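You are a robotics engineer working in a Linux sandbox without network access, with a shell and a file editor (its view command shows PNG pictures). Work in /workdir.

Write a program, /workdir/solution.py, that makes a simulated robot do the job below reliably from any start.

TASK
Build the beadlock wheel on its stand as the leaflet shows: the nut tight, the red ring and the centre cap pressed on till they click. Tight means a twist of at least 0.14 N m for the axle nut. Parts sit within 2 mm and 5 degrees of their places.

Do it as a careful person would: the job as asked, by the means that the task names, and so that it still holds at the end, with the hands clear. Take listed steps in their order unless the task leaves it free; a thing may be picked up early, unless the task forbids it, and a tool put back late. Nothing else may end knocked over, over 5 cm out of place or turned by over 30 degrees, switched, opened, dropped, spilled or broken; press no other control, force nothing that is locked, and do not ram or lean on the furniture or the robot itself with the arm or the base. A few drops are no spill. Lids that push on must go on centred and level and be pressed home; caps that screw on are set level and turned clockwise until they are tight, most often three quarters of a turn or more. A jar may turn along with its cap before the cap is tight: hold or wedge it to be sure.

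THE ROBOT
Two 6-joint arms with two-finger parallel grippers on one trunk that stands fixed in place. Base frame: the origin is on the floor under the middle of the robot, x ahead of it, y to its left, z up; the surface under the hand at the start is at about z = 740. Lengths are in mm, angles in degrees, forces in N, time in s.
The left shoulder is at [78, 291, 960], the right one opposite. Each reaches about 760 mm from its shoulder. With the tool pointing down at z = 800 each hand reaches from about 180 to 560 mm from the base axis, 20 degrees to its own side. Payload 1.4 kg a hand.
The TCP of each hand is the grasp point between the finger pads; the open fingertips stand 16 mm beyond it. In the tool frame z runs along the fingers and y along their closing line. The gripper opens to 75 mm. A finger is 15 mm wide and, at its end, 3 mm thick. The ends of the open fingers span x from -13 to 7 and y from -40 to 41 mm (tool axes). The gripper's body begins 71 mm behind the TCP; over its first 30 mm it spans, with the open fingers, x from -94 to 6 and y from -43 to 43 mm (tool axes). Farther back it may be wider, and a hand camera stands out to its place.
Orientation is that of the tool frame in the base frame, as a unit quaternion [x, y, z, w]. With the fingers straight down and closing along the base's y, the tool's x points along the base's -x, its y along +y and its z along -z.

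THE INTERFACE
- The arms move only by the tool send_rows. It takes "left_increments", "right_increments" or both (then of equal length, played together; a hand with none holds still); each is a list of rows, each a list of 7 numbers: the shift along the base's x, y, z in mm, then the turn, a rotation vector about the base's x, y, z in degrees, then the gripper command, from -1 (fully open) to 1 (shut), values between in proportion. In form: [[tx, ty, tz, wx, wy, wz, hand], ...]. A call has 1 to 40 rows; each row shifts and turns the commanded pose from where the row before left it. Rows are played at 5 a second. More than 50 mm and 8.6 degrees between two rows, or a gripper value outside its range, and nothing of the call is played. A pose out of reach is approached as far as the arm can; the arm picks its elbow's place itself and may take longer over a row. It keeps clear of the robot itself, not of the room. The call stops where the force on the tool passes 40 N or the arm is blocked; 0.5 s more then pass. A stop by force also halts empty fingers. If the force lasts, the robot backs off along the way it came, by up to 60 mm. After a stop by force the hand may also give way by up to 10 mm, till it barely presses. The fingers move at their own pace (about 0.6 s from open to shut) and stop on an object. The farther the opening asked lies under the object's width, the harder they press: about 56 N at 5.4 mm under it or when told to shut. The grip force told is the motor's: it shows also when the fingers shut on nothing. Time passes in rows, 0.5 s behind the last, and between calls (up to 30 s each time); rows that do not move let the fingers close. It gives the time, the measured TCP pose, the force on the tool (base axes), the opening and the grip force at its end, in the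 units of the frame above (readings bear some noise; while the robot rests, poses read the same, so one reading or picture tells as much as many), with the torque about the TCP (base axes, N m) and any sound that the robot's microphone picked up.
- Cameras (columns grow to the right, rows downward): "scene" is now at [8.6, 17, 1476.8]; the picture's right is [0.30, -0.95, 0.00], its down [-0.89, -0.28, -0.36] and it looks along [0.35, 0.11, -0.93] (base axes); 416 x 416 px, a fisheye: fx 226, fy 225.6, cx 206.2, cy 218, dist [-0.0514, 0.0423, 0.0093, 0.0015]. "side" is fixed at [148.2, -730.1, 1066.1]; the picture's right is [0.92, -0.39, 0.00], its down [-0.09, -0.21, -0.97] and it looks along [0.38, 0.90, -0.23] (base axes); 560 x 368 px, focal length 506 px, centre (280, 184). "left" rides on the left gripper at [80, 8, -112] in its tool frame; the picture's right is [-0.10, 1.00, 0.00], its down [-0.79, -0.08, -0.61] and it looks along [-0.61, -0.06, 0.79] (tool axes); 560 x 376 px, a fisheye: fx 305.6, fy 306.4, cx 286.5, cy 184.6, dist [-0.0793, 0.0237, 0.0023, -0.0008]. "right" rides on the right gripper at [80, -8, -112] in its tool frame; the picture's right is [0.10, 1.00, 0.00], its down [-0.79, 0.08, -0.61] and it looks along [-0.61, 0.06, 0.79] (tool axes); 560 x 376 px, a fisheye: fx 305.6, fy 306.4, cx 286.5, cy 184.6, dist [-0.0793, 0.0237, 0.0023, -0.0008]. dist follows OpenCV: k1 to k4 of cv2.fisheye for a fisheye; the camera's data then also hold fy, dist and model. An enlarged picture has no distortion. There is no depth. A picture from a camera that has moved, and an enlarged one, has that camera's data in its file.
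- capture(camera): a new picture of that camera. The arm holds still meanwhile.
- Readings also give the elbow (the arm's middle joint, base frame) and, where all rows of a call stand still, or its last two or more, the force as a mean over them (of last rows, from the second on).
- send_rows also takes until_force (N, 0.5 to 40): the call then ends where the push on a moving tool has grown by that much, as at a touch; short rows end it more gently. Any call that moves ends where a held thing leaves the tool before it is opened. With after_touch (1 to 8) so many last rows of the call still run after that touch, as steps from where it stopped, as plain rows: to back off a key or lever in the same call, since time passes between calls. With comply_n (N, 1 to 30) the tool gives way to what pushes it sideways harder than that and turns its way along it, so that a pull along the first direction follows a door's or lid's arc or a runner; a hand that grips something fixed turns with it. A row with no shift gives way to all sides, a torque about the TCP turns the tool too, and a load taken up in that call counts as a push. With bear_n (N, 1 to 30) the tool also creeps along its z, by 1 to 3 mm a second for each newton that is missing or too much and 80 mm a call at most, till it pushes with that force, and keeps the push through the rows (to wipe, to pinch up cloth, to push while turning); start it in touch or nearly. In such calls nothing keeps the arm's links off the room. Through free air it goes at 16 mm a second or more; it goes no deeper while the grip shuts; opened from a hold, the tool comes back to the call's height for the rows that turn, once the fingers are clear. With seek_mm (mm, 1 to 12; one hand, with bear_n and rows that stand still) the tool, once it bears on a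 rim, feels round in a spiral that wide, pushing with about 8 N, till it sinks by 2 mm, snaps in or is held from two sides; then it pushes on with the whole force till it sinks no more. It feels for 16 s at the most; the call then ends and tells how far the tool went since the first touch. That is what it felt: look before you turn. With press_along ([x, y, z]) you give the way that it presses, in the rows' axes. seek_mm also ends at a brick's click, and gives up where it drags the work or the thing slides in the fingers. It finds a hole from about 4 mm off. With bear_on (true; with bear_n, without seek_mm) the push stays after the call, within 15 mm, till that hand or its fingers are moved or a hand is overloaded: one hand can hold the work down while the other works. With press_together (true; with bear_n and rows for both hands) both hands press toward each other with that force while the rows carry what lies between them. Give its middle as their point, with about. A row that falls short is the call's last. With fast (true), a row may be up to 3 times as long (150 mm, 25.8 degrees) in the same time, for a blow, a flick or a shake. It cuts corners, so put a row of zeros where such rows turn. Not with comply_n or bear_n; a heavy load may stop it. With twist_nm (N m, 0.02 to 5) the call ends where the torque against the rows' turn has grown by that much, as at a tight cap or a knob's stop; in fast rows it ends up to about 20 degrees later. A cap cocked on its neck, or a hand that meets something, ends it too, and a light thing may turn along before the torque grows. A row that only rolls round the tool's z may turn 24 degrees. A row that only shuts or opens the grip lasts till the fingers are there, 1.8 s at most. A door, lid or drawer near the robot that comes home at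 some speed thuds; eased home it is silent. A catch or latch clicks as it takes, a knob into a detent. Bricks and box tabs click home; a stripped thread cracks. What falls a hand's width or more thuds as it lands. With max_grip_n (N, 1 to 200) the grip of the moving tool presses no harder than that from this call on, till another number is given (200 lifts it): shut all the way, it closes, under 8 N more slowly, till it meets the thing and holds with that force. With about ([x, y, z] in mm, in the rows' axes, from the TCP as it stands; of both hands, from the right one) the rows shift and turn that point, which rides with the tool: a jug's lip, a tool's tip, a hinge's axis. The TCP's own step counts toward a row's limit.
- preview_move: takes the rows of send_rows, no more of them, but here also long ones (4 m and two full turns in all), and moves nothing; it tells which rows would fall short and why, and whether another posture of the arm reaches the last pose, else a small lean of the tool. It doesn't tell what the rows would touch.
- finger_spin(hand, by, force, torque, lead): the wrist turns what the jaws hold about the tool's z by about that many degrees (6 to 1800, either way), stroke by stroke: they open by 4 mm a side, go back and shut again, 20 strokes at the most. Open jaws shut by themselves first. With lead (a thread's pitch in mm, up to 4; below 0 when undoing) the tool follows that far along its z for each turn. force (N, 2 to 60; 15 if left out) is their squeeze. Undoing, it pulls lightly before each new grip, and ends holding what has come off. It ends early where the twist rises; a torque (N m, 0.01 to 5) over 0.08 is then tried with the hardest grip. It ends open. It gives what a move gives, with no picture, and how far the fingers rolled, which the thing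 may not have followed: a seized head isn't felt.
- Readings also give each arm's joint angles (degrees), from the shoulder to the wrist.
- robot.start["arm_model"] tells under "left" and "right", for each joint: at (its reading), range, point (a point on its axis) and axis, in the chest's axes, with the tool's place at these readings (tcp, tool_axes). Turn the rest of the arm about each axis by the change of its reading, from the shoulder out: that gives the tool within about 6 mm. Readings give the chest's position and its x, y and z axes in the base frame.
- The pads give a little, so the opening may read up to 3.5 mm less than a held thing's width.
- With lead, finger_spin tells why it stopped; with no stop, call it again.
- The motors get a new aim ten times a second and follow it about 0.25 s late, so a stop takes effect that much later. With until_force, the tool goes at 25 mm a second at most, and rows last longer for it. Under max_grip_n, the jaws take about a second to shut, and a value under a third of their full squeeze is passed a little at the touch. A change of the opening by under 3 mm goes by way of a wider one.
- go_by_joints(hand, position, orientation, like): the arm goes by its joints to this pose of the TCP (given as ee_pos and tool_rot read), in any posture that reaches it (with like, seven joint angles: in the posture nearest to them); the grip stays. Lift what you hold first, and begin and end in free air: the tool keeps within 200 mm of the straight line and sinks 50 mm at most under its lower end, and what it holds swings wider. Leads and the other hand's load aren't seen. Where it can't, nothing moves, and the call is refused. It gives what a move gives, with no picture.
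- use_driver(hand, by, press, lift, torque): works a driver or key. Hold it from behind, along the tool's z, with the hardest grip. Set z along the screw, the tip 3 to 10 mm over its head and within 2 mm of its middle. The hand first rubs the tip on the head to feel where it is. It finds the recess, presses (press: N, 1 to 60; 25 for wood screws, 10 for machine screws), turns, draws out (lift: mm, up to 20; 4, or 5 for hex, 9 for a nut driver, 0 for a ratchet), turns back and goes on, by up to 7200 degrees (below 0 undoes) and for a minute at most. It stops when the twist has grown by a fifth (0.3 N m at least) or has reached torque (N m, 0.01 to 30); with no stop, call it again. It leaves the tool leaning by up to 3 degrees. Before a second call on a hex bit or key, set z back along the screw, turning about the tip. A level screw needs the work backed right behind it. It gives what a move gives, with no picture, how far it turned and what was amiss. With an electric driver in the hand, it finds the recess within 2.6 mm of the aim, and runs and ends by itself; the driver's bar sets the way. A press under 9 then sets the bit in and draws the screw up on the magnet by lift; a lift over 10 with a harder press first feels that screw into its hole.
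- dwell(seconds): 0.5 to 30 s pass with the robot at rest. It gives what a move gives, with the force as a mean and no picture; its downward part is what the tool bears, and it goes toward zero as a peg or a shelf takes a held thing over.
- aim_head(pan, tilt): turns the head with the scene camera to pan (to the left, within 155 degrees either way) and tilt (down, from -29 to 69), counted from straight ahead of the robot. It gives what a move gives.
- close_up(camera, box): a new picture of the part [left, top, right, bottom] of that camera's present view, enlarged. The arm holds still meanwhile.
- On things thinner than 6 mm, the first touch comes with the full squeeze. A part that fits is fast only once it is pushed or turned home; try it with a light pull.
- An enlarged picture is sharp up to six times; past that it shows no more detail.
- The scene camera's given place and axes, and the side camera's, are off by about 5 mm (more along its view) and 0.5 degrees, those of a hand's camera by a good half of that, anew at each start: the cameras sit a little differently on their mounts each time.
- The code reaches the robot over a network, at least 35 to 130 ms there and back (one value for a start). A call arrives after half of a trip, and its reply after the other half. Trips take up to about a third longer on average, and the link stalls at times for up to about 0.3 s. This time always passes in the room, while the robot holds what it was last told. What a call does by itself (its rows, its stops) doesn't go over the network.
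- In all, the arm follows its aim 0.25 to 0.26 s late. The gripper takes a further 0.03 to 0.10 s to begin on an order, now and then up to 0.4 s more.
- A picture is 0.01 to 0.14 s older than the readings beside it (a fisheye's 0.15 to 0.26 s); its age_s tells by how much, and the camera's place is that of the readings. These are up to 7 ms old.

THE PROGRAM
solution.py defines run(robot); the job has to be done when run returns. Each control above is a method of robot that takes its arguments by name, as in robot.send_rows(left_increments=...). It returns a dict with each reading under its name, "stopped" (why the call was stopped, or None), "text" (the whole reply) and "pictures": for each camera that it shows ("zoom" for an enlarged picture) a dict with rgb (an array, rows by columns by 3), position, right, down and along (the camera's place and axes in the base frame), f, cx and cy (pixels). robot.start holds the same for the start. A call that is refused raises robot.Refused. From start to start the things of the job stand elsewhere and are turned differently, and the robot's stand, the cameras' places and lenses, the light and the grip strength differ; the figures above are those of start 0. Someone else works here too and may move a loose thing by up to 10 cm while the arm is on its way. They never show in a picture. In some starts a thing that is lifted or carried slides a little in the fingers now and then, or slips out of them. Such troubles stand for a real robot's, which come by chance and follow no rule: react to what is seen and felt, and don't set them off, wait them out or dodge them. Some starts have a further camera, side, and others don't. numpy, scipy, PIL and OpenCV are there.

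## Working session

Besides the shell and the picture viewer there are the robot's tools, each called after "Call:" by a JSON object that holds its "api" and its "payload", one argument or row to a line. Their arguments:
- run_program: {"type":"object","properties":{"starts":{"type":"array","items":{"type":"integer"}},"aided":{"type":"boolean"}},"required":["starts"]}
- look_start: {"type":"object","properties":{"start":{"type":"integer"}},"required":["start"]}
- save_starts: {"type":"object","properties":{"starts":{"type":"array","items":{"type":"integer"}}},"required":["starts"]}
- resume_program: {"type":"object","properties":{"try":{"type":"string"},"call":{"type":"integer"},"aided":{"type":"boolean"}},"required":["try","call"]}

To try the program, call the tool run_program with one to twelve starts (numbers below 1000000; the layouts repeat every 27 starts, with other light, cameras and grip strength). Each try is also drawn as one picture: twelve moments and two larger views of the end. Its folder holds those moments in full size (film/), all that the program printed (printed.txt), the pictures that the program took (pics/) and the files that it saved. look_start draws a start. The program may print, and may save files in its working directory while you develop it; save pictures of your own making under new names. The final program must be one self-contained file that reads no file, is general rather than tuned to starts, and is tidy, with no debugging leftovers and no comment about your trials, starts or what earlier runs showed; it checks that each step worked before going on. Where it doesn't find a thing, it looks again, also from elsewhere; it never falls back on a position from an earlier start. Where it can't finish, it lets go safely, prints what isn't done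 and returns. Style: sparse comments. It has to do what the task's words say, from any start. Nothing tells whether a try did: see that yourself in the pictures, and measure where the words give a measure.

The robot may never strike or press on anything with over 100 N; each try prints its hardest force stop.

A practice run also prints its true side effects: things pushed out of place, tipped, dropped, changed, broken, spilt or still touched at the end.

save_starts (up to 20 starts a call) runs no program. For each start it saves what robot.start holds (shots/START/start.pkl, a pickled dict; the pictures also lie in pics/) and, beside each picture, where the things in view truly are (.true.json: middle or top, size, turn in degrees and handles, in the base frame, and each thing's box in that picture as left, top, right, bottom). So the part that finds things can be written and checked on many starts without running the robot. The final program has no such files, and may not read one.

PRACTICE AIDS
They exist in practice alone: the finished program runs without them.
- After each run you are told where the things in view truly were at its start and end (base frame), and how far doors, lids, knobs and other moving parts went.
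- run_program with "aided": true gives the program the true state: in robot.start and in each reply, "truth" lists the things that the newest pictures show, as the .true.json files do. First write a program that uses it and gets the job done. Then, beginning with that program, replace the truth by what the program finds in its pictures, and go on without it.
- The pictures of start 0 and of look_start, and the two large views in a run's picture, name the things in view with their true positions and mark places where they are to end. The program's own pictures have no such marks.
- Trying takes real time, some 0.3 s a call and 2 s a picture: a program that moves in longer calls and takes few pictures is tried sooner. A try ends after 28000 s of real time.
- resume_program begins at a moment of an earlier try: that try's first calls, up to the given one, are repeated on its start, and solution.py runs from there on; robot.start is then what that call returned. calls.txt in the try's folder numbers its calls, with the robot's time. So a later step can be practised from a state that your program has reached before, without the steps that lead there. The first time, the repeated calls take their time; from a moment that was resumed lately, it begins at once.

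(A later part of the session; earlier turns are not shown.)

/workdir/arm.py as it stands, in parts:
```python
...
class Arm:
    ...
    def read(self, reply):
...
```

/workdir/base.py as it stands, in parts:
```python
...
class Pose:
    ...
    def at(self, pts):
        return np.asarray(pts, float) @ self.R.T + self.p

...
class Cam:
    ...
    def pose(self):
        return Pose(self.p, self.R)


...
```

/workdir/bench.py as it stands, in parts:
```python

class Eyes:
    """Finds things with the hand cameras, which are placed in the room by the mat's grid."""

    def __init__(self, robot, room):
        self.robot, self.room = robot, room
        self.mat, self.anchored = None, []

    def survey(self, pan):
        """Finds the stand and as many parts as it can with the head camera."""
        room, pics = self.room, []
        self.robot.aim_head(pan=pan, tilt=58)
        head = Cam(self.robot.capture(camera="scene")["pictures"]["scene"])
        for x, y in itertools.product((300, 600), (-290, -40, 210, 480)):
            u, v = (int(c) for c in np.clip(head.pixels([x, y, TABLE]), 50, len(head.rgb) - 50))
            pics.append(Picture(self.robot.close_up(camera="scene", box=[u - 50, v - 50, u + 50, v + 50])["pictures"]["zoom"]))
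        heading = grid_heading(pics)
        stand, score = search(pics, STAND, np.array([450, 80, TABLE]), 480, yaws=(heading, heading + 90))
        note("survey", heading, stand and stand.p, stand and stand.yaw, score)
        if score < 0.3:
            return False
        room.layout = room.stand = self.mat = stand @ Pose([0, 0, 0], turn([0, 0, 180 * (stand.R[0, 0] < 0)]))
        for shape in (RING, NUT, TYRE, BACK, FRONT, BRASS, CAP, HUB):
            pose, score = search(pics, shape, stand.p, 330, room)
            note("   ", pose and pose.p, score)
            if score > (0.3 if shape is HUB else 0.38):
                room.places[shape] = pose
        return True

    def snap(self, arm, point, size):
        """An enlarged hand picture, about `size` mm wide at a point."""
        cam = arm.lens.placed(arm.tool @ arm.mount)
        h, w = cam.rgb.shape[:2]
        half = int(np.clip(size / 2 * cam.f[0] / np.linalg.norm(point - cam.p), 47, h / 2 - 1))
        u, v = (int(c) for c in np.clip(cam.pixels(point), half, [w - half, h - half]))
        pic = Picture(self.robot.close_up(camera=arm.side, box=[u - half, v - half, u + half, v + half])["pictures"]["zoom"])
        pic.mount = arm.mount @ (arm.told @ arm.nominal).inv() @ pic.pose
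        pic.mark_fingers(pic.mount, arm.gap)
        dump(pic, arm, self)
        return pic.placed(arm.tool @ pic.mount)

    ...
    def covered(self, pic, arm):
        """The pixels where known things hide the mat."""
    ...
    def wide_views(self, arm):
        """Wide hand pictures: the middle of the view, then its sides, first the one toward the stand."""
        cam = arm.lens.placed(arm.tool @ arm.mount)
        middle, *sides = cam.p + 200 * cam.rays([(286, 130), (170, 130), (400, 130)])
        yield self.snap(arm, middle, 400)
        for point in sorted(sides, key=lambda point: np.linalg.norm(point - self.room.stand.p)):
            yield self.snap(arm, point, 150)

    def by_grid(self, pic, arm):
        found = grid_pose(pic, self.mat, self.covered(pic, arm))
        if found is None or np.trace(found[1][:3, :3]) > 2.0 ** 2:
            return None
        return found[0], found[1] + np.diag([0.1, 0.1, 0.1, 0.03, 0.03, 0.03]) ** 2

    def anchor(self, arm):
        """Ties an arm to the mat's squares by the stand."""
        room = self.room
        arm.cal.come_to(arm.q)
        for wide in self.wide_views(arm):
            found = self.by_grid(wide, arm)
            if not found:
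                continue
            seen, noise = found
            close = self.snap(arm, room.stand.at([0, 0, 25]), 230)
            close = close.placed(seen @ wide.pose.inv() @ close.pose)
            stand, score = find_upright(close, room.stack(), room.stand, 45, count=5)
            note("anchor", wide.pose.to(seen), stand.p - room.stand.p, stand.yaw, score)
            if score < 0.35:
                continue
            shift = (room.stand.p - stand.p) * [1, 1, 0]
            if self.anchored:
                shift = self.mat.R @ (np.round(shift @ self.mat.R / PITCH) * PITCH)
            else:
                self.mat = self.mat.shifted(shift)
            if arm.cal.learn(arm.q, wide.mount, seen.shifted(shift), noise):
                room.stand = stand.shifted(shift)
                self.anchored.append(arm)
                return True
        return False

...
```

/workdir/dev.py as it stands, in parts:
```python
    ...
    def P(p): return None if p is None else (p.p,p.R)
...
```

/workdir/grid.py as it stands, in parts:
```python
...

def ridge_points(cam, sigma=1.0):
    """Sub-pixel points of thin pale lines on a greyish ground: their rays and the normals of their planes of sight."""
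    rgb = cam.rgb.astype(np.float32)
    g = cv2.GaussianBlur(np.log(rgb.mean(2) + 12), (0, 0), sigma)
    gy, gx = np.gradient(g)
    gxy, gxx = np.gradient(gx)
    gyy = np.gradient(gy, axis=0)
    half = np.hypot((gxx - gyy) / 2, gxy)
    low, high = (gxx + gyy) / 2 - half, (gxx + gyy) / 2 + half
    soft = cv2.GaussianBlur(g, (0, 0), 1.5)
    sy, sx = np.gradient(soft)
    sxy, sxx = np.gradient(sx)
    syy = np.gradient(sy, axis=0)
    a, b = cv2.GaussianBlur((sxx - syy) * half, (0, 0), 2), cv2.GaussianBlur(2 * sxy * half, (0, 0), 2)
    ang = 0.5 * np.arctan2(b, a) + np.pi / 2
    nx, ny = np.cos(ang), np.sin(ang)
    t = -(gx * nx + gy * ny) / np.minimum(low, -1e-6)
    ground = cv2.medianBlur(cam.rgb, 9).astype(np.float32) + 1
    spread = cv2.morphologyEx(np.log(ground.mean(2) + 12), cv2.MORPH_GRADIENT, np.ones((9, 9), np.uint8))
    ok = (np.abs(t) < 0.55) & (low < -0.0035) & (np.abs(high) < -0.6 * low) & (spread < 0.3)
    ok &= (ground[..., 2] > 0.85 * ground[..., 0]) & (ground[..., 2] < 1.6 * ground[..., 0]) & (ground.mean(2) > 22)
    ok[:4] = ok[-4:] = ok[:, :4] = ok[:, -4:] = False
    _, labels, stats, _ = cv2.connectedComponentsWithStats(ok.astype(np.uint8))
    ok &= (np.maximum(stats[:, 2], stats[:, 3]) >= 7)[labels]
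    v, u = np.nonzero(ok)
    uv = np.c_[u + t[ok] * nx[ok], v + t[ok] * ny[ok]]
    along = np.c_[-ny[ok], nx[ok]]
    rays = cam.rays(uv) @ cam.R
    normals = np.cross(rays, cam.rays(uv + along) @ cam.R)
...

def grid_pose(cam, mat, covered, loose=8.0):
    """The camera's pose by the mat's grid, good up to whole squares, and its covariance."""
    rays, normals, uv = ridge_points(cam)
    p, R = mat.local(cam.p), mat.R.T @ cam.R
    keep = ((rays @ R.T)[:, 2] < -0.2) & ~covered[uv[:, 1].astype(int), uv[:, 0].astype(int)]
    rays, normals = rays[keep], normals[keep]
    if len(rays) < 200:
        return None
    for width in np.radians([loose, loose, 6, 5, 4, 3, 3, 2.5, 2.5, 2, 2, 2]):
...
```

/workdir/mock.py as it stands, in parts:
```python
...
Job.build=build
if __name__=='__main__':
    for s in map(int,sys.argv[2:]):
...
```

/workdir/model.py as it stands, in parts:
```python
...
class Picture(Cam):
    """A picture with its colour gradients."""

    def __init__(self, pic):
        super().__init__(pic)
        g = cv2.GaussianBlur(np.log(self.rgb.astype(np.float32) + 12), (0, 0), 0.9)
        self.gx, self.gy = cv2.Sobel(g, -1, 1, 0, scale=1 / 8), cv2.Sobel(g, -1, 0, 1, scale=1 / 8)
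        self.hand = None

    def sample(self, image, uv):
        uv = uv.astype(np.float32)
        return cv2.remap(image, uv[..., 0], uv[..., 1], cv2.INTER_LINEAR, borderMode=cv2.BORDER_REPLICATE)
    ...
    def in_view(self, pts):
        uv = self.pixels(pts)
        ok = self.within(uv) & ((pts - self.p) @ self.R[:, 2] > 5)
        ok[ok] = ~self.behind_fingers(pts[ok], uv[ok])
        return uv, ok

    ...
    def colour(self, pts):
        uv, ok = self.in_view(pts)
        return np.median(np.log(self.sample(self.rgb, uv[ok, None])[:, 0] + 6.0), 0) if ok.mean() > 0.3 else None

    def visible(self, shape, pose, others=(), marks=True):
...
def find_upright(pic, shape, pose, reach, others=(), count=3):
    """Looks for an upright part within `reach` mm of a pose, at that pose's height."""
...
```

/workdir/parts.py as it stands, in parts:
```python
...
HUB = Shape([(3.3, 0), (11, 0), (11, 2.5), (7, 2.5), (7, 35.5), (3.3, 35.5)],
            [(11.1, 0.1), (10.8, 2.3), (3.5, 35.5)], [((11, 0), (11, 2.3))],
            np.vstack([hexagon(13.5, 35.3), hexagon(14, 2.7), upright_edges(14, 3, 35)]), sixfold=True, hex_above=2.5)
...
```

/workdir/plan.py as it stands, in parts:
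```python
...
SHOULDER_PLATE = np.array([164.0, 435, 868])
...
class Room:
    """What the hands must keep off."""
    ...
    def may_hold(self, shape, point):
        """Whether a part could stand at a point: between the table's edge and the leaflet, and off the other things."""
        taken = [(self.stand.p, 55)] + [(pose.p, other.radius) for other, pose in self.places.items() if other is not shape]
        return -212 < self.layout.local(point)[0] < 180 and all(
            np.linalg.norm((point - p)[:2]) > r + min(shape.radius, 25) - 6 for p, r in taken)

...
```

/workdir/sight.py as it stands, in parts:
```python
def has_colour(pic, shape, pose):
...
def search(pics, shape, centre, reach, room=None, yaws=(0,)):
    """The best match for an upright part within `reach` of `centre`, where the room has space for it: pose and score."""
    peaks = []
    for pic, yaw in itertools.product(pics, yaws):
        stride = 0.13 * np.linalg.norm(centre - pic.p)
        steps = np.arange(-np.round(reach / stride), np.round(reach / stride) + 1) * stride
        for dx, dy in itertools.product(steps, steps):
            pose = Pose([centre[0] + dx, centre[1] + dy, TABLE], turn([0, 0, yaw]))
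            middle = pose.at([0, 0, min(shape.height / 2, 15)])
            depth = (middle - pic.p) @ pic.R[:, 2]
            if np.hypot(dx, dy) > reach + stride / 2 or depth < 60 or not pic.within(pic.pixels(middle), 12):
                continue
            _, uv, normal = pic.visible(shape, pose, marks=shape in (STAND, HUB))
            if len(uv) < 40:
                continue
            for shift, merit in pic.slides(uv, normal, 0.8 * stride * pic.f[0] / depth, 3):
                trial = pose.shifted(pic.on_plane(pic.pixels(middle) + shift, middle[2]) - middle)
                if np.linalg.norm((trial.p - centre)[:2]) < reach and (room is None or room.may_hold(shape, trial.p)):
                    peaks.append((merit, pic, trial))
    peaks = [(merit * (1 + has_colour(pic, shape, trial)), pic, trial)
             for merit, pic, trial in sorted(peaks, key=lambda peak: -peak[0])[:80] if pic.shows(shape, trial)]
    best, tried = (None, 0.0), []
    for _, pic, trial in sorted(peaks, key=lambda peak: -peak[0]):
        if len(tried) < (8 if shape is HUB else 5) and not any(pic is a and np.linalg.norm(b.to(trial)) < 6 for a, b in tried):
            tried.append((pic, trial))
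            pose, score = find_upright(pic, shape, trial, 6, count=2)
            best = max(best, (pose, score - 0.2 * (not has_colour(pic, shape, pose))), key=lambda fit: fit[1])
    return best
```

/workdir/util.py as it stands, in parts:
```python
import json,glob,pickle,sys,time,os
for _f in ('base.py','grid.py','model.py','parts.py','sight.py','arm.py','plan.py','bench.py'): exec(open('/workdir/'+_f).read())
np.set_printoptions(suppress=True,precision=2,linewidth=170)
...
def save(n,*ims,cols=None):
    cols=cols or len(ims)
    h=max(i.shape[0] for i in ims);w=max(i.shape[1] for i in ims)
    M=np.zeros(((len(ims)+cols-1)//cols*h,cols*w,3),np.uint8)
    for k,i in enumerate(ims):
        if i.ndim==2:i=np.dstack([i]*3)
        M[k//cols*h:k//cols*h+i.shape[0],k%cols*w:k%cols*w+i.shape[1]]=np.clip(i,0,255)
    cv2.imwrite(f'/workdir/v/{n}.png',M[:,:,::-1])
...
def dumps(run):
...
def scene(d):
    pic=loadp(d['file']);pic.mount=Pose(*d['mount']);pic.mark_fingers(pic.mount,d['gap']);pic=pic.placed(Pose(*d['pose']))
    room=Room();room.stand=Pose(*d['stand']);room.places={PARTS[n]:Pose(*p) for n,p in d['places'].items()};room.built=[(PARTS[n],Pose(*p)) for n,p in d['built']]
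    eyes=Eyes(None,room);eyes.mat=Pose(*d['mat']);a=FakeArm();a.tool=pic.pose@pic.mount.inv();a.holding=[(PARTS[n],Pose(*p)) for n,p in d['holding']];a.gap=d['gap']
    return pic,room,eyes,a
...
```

View /workdir/v/a.png

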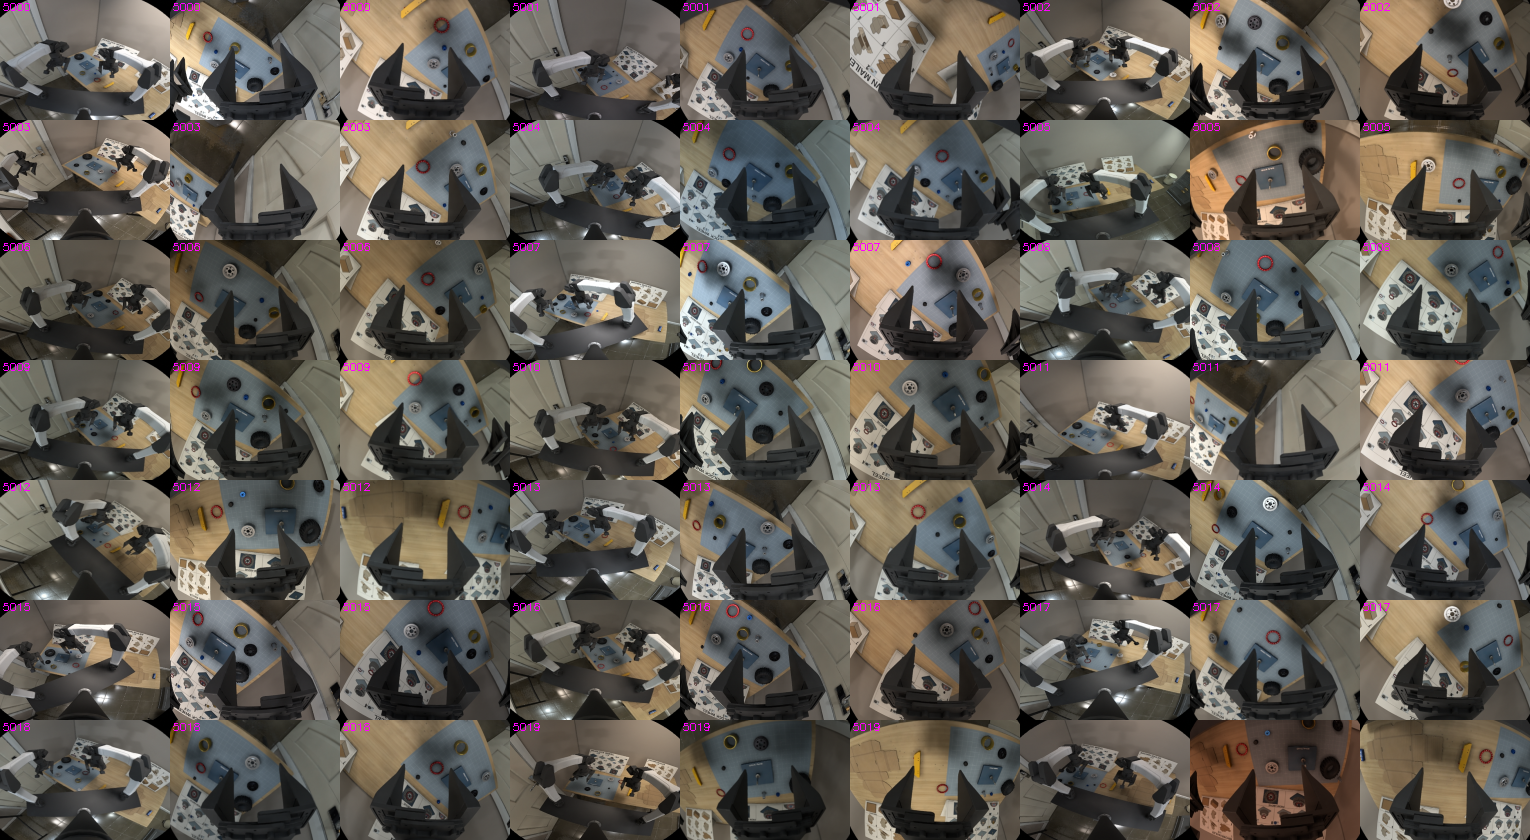

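View /workdir/v/b.png

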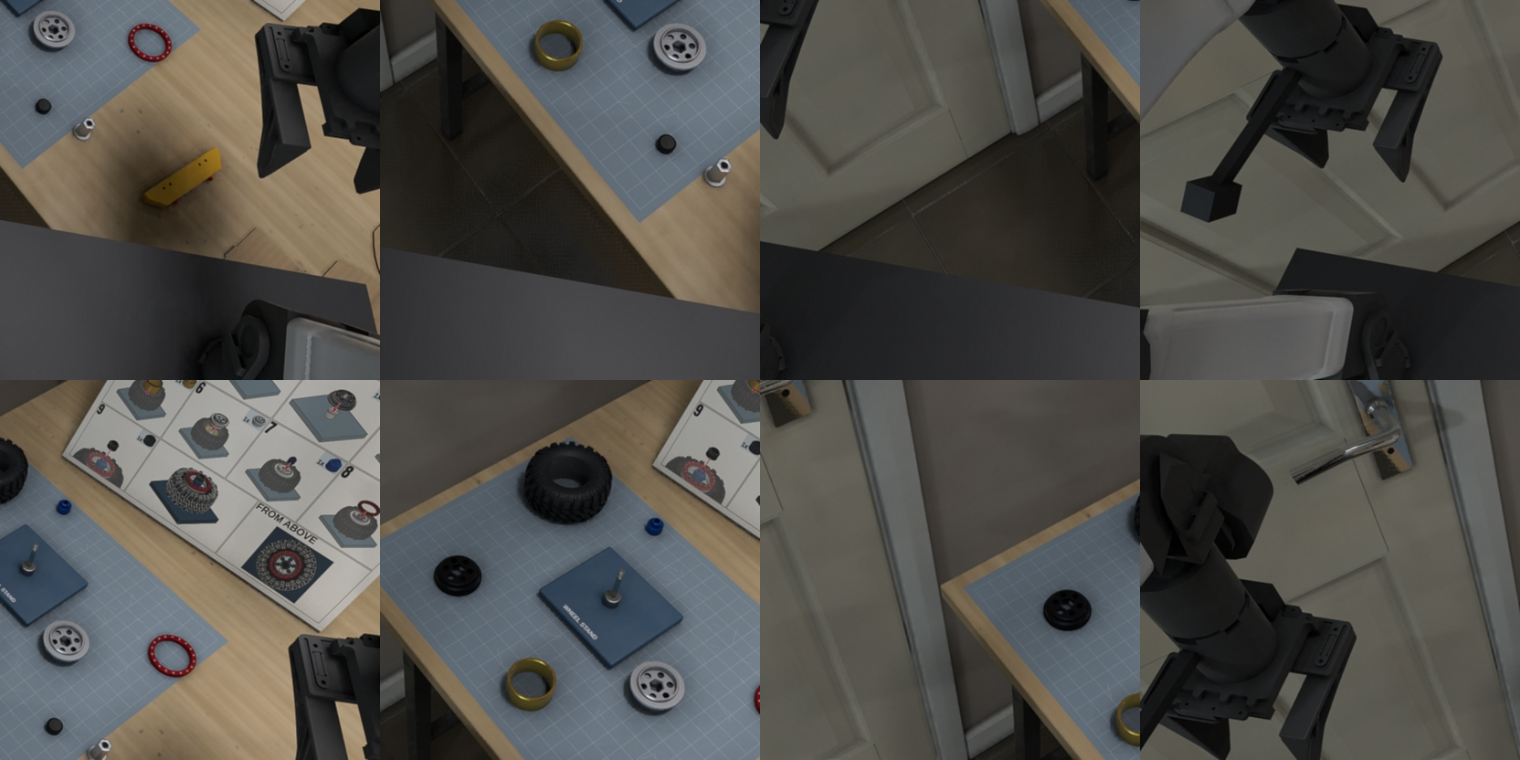

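```bash
cd /workdir && cp job.py job_042.txt && cp bench.py bench_042.txt && python3 - <<'E'
import re
def sub(f,a,b,n=1):
    s=open(f).read();assert s.count(a)==n,(f,a,s.count(a));open(f,'w').write(s.replace(a,b))
sub('model.py','''    """A picture with its colour gradients."""

    def __init__(self, pic):''','''    """A picture with its colour gradients and the logarithm of its camera's colour cast."""

    def __init__(self, pic, tint=np.zeros(3)):''')
sub('model.py','''        self.hand = None

    def sample''','''        self.hand, self.tint = None, tint

    def sample''')
sub('model.py','''[:, 0] + 6.0), 0) if ok.mean() > 0.3 else None
''','''[:, 0] + 6.0), 0) - self.tint if ok.mean() > 0.3 else None

    def balance(self, pts, hue):
        """Finds the colour cast by points of a known hue, and gives it."""
        seen = self.colour(pts)
        if seen is not None:
            self.tint = self.tint + seen - hue - (seen - hue).mean()
        return self.tint
''')
sub('grid.py','''    ground = cv2.medianBlur(cam.rgb, 9).astype(np.float32) + 1
''','''    ground = (cv2.medianBlur(cam.rgb, 9).astype(np.float32) + 1) * np.exp(-cam.tint).astype(np.float32)
''')
sub('bench.py','''

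class Eyes:''','''

MAT_HUE = np.array([-0.11, 0, 0.07])


class Eyes:''')
sub('bench.py','''        self.mat, self.anchored = None, []
''','''        self.mat, self.anchored = None, []
        self.tints = dict.fromkeys(("scene", "left", "right"), np.zeros(3))

    def enlarged(self, camera, u, v, half):
        reply = self.robot.close_up(camera=camera, box=[u - half, v - half, u + half, v + half])
        return Picture(reply["pictures"]["zoom"], self.tints[camera])
''')
sub('bench.py','''        head = Cam(self.robot.capture(camera="scene")["pictures"]["scene"])
''','''        head = Picture(self.robot.capture(camera="scene")["pictures"]["scene"])
        grey_plate = np.array([(x, y, SHOULDER_PLATE[2]) for x in range(70, 141, 10) for y in range(-150, 151, 15)])
        self.tints["scene"] = head.balance(grey_plate, 0)
''')
sub('bench.py','''            pics.append(Picture(self.robot.close_up(camera="scene", box=[u - 50, v - 50, u + 50, v + 50])["pictures"]["zoom"]))
''','''            pics.append(self.enlarged("scene", u, v, 50))
''')
sub('bench.py','''        pic = Picture(self.robot.close_up(camera=arm.side, box=[u - half, v - half, u + half, v + half])["pictures"]["zoom"])
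''','''        pic = self.enlarged(arm.side, u, v, half)
''')
sub('bench.py','''        for wide in self.wide_views(arm):
            found = self.by_grid(wide, arm)
''','''        round_stand = room.stand.at([(x, y, 0) for x in range(-120, 61, 10) for y in range(-120, 121, 10) if max(-x, abs(y)) > 75])
        for wide in self.wide_views(arm):
            self.tints[arm.side] = wide.balance(round_stand, MAT_HUE)
            found = self.by_grid(wide, arm)
''')
sub('bench.py','''            if score > (0.3 if shape is HUB else 0.38):''','''            if score > (0.3 if shape is HUB else 0.43):''')
sub('sight.py','''            pose, score = find_upright(pic, shape, trial, 6, count=2)
            best = max(best, (pose, score - 0.2 * (not has_colour(pic, shape, pose))), key=lambda fit: fit[1])
''','''            pose, score = find_upright(pic, shape, trial, 6, count=2)
            if room is None or room.may_hold(shape, pose.p):
                best = max(best, (pose, score - 0.2 * (not has_colour(pic, shape, pose))), key=lambda fit: fit[1])
''')
E
cat > t44.py <<'E'
from util import *
for run in sorted(glob.glob('runs/04[12]_*')):
    r=os.path.basename(run);D=dumps(r);o=r.ljust(13)
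    for side in ('left','right'):
        d=[d for d in D if d['side']==side][1]
        pic,room,eyes,a=scene(d)
        pts=room.stand.at([(x, y, 0) for x in range(-120, 61, 10) for y in range(-120, 121, 10) if max(-x, abs(y)) > 75])
        f0=eyes.by_grid(pic,a)
        t=pic.balance(pts,MAT_HUE);f1=eyes.by_grid(pic,a)
        o+=' | %s view %.2f %s %s %s'%(side,pic.in_view(pts)[1].mean(),t,f0 and round(np.trace(f0[1][:3,:3])**.5,2),f1 and round(np.trace(f1[1][:3,:3])**.5,2))
    print(o)
E
python3 t44.py
cat > t45.py <<'E'
from util import *
class R:
    def __init__(s,run):
        s.z=sorted(glob.glob(f'runs/{run}/pics/*_zoom.png'));s.s=sorted(glob.glob(f'runs/{run}/pics/*_scene.png'))[1]
    def aim_head(s,**k): pass
    def ld(s,f):
        d=json.load(open(f[:-4]+'.json'));d['rgb']=cv2.imread(f)[:,:,::-1].copy();return d
    def capture(s,**k): return {'pictures':{'scene':s.ld(s.s)}}
    def close_up(s,**k): return {'pictures':{'zoom':s.ld(s.z.pop(0))}}
for run in sys.argv[1:]:
    print(run);e=Eyes(R(run),Room());e.survey(10);print(e.tints['scene'])
E
python3 t45.py 042_start143 042_start152 035_start59 034_start44
```

```text
041_start108  | left view 0.62 [ 0.01  0.   -0.02] 0.57 0.57 | right view 0.77 [ 0.    0.01 -0.01] 0.5 0.5
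041_start109  | left view 0.44 [-0.04 -0.01  0.05] 0.74 0.74 | right view 0.60 [-0.05 -0.01  0.05] 0.65 0.65
041_start110  | left view 0.49 [-0.    0.01 -0.01] 0.79 0.79 | right view 0.94 [-0.03  0.02  0.01] 0.47 0.47
041_start111  | left view 0.49 [ 0.09 -0.01 -0.09] 0.65 0.59 | right view 0.80 [ 0.04  0.01 -0.05] 0.48 0.48
041_start112  | left view 0.71 [ 0.01  0.   -0.01] 0.47 0.47 | right view 0.58 [ 0.03 -0.   -0.02] 0.64 0.64
041_start114  | left view 0.45 [ 0.02 -0.04  0.02] 1.47 1.47 | right view 0.71 [ 0.01 -0.01 -0.  ] 0.52 0.52
041_start115  | left view 0.46 [ 0.03  0.01 -0.04] 0.63 0.63 | right view 0.77 [ 0.    0.02 -0.02] 0.6 0.6
041_start119  | left view 0.67 [-0.08  0.01  0.08] 0.49 0.49 | right view 0.58 [ 0.02 -0.   -0.01] 0.64 0.64
041_start122  | left view 0.65 [ 0.07 -0.01 -0.06] 0.54 0.54 | right view 0.58 [ 0.04 -0.   -0.04] 0.67 None
041_start124  | left view 0.43 [ 0.03  0.02 -0.05] 0.79 0.79 | right view 0.78 [ 0.02  0.01 -0.02] 0.58 0.58
041_start127  | left view 0.43 [-0.04 -0.02  0.06] 0.82 0.82 | right view 0.68 [-0.01 -0.02  0.03] 0.57 0.57
041_start129  | left view 0.44 [-0.03  0.02  0.02] 0.88 0.88 | right view 0.71 [ 0.   -0.01  0.01] 0.59 0.59
042_start137  | left view 0.47 [-0.09  0.    0.09] 0.65 0.65 | right view 0.96 [-0.05 -0.01  0.07] 0.44 0.44
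042_start138  | left view 0.51 [ 0.06 -0.   -0.05] 0.57 0.56 | right view 0.70 [ 0.07 -0.01 -0.06] 0.5 0.5
042_start140  | left view 0.94 [ 0.03  0.01 -0.04] 0.55 0.55 | right view 0.92 [ 0.05 -0.   -0.05] 0.56 0.55
042_start143  | left view 0.85 [-0.   -0.01  0.01] 0.46 0.46 | right view 0.78 [-0.02  0.01  0.01] 0.62 0.62
042_start145  | left view 0.50 [-0.01 -0.02  0.03] 0.49 0.49 | right view 0.95 [ 0.04 -0.02 -0.02] 0.41 0.41
042_start149  | left view 0.77 [ 0.03 -0.02 -0.02] 0.55 0.55 | right view 0.60 [ 0.04  0.01 -0.05] 0.72 None
042_start152  | left view 0.41 [ 0.28 -0.04 -0.24] None None | right view 0.84 [ 0.03 -0.01 -0.02] 1.33 1.34
042_start153  | left view 0.89 [-0.02  0.01  0.01] None None | right view 0.91 [ 0. -0. -0.] 0.62 0.62
042_start156  | left view 0.44 [ 0.07 -0.01 -0.06] 0.84 0.84 | right view 0.84 [ 0.08 -0.01 -0.07] 0.6 0.58
042_start159  | left view 0.48 [-0.03 -0.01  0.04] 0.64 0.64 | right view 0.97 [ 0.02 -0.01 -0.01] 0.47 0.47
042_start164  | left view 0.50 [ 0.01  0.01 -0.02] 0.75 0.75 | right view 0.95 [ 0.01  0.01 -0.02] 0.44 0.44
042_start165  | left view 0.52 [ 0.05 -0.   -0.04] 0.57 0.57 | right view 0.71 [ 0.02 -0.01 -0.01] 0.51 0.51
042_start143
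survey -44.75 [ 566.05 -100.64  740.  ] -44.93 0.53
    [ 473.01 -289.14  740.  ] 0.77
    [ 693.63 -147.91  740.  ] 0.66
    [732.97 -35.97 740.  ] 0.58
    [580.16  78.68 740.  ] 0.66
    [ 461.86 -152.75  740.  ] 0.56
    [447.07 -21.42 740.  ] 0.35
    [ 350.86 -145.1   740.  ] 0.8
    [ 324.98 -195.29  740.  ] 0.51
[-0.   -0.01  0.02]
042_start152
survey -0.25 [365.11 413.67 740.  ] 0.15 0.35
    [301.44 151.04 740.  ] 0.83
    [249.26 277.73 740.  ] 0.7
    [540.39 265.24 740.  ] 0.38
    [206.06 579.18 740.  ] 0.67
    [395.17 277.77 740.  ] 0.6
    [211.91 433.79 740.  ] 0.67
    [280.92 223.63 740.  ] 0.79
    [185.51 673.56 740.  ] 0.25
[ 0.05 -0.01 -0.03]
035_start59
survey -45.0 [553.78  48.92 740.  ] -45.3 0.48
    [339.94 -60.   740.  ] 0.79
    [427.61 -37.56 740.  ] 0.68
    [686.31 145.3  740.  ] 0.6
    [598.18 275.5  740.  ] 0.69
    [501.76 -73.55 740.  ] 0.52
    [419.12  77.13 740.  ] 0.76
    [665.95  12.02 740.  ] 0.78
    [610.19 367.32 740.  ] 0.39
[-0.07  0.02  0.05]
034_start44
survey 0.25 [372.5  414.88 740.  ] 0.22 0.55
    [311.62 153.41 740.  ] 0.83
    [258.12 278.37 740.  ] 0.72
    [544.85 269.37 740.  ] 0.37
    [212.68 577.16 740.  ] 0.61
    [404.16 280.71 740.  ] 0.58
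    [219.67 433.45 740.  ] 0.69
    [290.24 225.33 740.  ] 0.8
    [536.61 628.83 740.  ] 0.32
[ 0.02 -0.   -0.02]
```

```bash
cd /workdir && cat > t46.py <<'E'
from util import *
src=open('grid.py').read()
def variant(lo,hi):
    g=dict(globals());exec(src.replace('0.85 * ground',f'{lo} * ground').replace('1.6 * ground',f'{hi} * ground'),g);return g
V=[variant(*v) for v in ((0.85,1.6),(1.0,1.5),(1.07,1.4))]
def ok(f): return f is not None and np.trace(f[1][:3,:3])<4
from multiprocessing import Pool
def job(r):
    D=dumps(r);out=[]
    for side in ('left','right'):
        ds=[d for d in D if d['side']==side]
        pic,room,eyes,a=scene(ds[1])
        pts=room.stand.at([(x, y, 0) for x in range(-120, 61, 10) for y in range(-120, 121, 10) if max(-x, abs(y)) > 75])
        t=pic.balance(pts,MAT_HUE)
        ws=[d for d in ds[1:] if d['f']<520];ws=ws[::max(1,len(ws)//9)]
        res=[]
        for d in ws:
            pic,room,eyes,a=scene(d);cov=eyes.covered(pic,a)
            row=[ok(V[0]['grid_pose'](pic,eyes.mat,cov))]
            pic.tint=t
            row+=[ok(v['grid_pose'](pic,eyes.mat,cov)) for v in V]
            res.append(row)
        out.append((r,side,len(res),np.sum(res,0)))
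    return out
if __name__=='__main__':
    cv2.setNumThreads(1);tot=0
    with Pool(2) as P:
        for o in P.imap(job,[os.path.basename(r) for r in sorted(glob.glob('runs/04[12]_*'))]):
            print(*o);tot=tot+sum(np.r_[x[2],x[3]] for x in o)
    print(tot)
E
OMP_NUM_THREADS=1 OPENBLAS_NUM_THREADS=1 timeout 570 python3 t46.py
```

```text
('041_start108', 'left', 9, array([9, 9, 9, 9])) ('041_start108', 'right', 13, array([13, 13, 13, 13]))
('041_start109', 'left', 11, array([11, 11, 11, 11])) ('041_start109', 'right', 10, array([10, 10, 10, 10]))
('041_start110', 'left', 10, array([9, 9, 9, 9])) ('041_start110', 'right', 1, array([1, 1, 1, 1]))
('041_start111', 'left', 10, array([ 9,  9, 10, 10])) ('041_start111', 'right', 12, array([11, 11, 12, 12]))
('041_start112', 'left', 11, array([11, 11, 11, 11])) ('041_start112', 'right', 12, array([11, 11, 12, 12]))
('041_start114', 'left', 10, array([10, 10, 10, 10])) ('041_start114', 'right', 12, array([12, 12, 12, 12]))
('041_start115', 'left', 10, array([ 9,  9, 10, 10])) ('041_start115', 'right', 11, array([11, 11, 11, 11]))
('041_start119', 'left', 11, array([11, 11, 11, 11])) ('041_start119', 'right', 10, array([ 9,  9, 10, 10]))
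('041_start122', 'left', 11, array([11, 10, 11, 11])) ('041_start122', 'right', 9, array([9, 8, 9, 9]))
('041_start124', 'left', 10, array([ 9, 10, 10, 10])) ('041_start124', 'right', 2, array([2, 2, 2, 2]))
('041_start127', 'left', 9, array([8, 8, 9, 9])) ('041_start127', 'right', 11, array([11, 11, 11, 11]))
('041_start129', 'left', 10, array([ 9,  9, 10, 10])) ('041_start129', 'right', 11, array([11, 11, 11, 11]))
('042_start137', 'left', 10, array([10, 10, 10, 10])) ('042_start137', 'right', 1, array([1, 1, 1, 1]))
('042_start138', 'left', 10, array([10, 10, 10, 10])) ('042_start138', 'right', 14, array([14, 14, 14, 14]))
('042_start140', 'left', 10, array([ 6,  6, 10, 10])) ('042_start140', 'right', 11, array([11, 11, 11, 11]))
('042_start143', 'left', 2, array([2, 2, 2, 2])) ('042_start143', 'right', 2, array([2, 2, 2, 2]))
('042_start145', 'left', 10, array([ 8,  8, 10, 10])) ('042_start145', 'right', 1, array([1, 1, 1, 1]))
('042_start149', 'left', 10, array([10, 10, 10, 10])) ('042_start149', 'right', 11, array([11,  9, 11, 11]))
('042_start152', 'left', 11, array([ 0,  8,  8, 11])) ('042_start152', 'right', 1, array([1, 1, 1, 1]))
('042_start153', 'left', 10, array([ 6,  6, 10, 10])) ('042_start153', 'right', 1, array([1, 1, 1, 1]))
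('042_start156', 'left', 10, array([10,  8, 10, 10])) ('042_start156', 'right', 17, array([12, 12, 10,  9]))
('042_start159', 'left', 10, array([ 9,  9, 10, 10])) ('042_start159', 'right', 6, array([5, 5, 6, 6]))
('042_start164', 'left', 10, array([10, 10, 10, 10])) ('042_start164', 'right', 1, array([1, 1, 1, 1]))
('042_start165', 'left', 10, array([10, 10, 10, 10])) ('042_start165', 'right', 12, array([12, 12, 12, 12]))
[427 390 393 416 418]
```

```bash
cd /workdir && cat > t47.py <<'E'
from util import *
src=open('grid.py').read()
def variant(lo,hi):
    g=dict(globals());exec(src.replace('0.85 * ground',f'{lo} * ground').replace('1.6 * ground',f'{hi} * ground'),g);return g
V=[variant(*v) for v in ((0.85,1.6),(1.04,1.45))]
def ok(f): return f is not None and np.trace(f[1][:3,:3])<4
ims=[]
for r,side in (('042_start156','right'),('042_start152','left')):
    ds=[d for d in dumps(r) if d['side']==side]
    pic,room,eyes,a=scene(ds[1])
    t=pic.balance(room.stand.at([(x, y, 0) for x in range(-120, 61, 10) for y in range(-120, 121, 10) if max(-x, abs(y)) > 75]),MAT_HUE)
    ws=[d for d in ds[1:] if d['f']<520];ws=ws[::max(1,len(ws)//9)]
    for d in ws:
        pic,room,eyes,a=scene(d);cov=eyes.covered(pic,a);pic.tint=t
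        F=[v['grid_pose'](pic,eyes.mat,cov) for v in V]
        if not ok(F[1]):
            print(d['file'],[f and round(np.trace(f[1][:3,:3])**.5,2) for f in F])
            im=pic.rgb.copy()
            for v,c in zip(V,((255,0,0),(0,255,0))):
                uv=v['ridge_points'](pic)[2].round().astype(int);im[uv[:,1],uv[:,0]]=c
            ims.append(cv2.resize(im,(380,380)))
save('a',*ims[:8],cols=4)
E
python3 t47.py
```

```text
/workdir/runs/042_start156/pics/440_zoom [None, np.float64(2.3)]
/workdir/runs/042_start156/pics/441_zoom [np.float64(0.96), None]
/workdir/runs/042_start156/pics/442_zoom [np.float64(2.63), np.float64(2.63)]
/workdir/runs/042_start156/pics/445_zoom [np.float64(1.09), np.float64(2.02)]
/workdir/runs/042_start156/pics/447_zoom [None, None]
/workdir/runs/042_start156/pics/452_zoom [None, None]
/workdir/runs/042_start156/pics/453_zoom [np.float64(0.72), None]
/workdir/runs/042_start156/pics/454_zoom [None, None]
```

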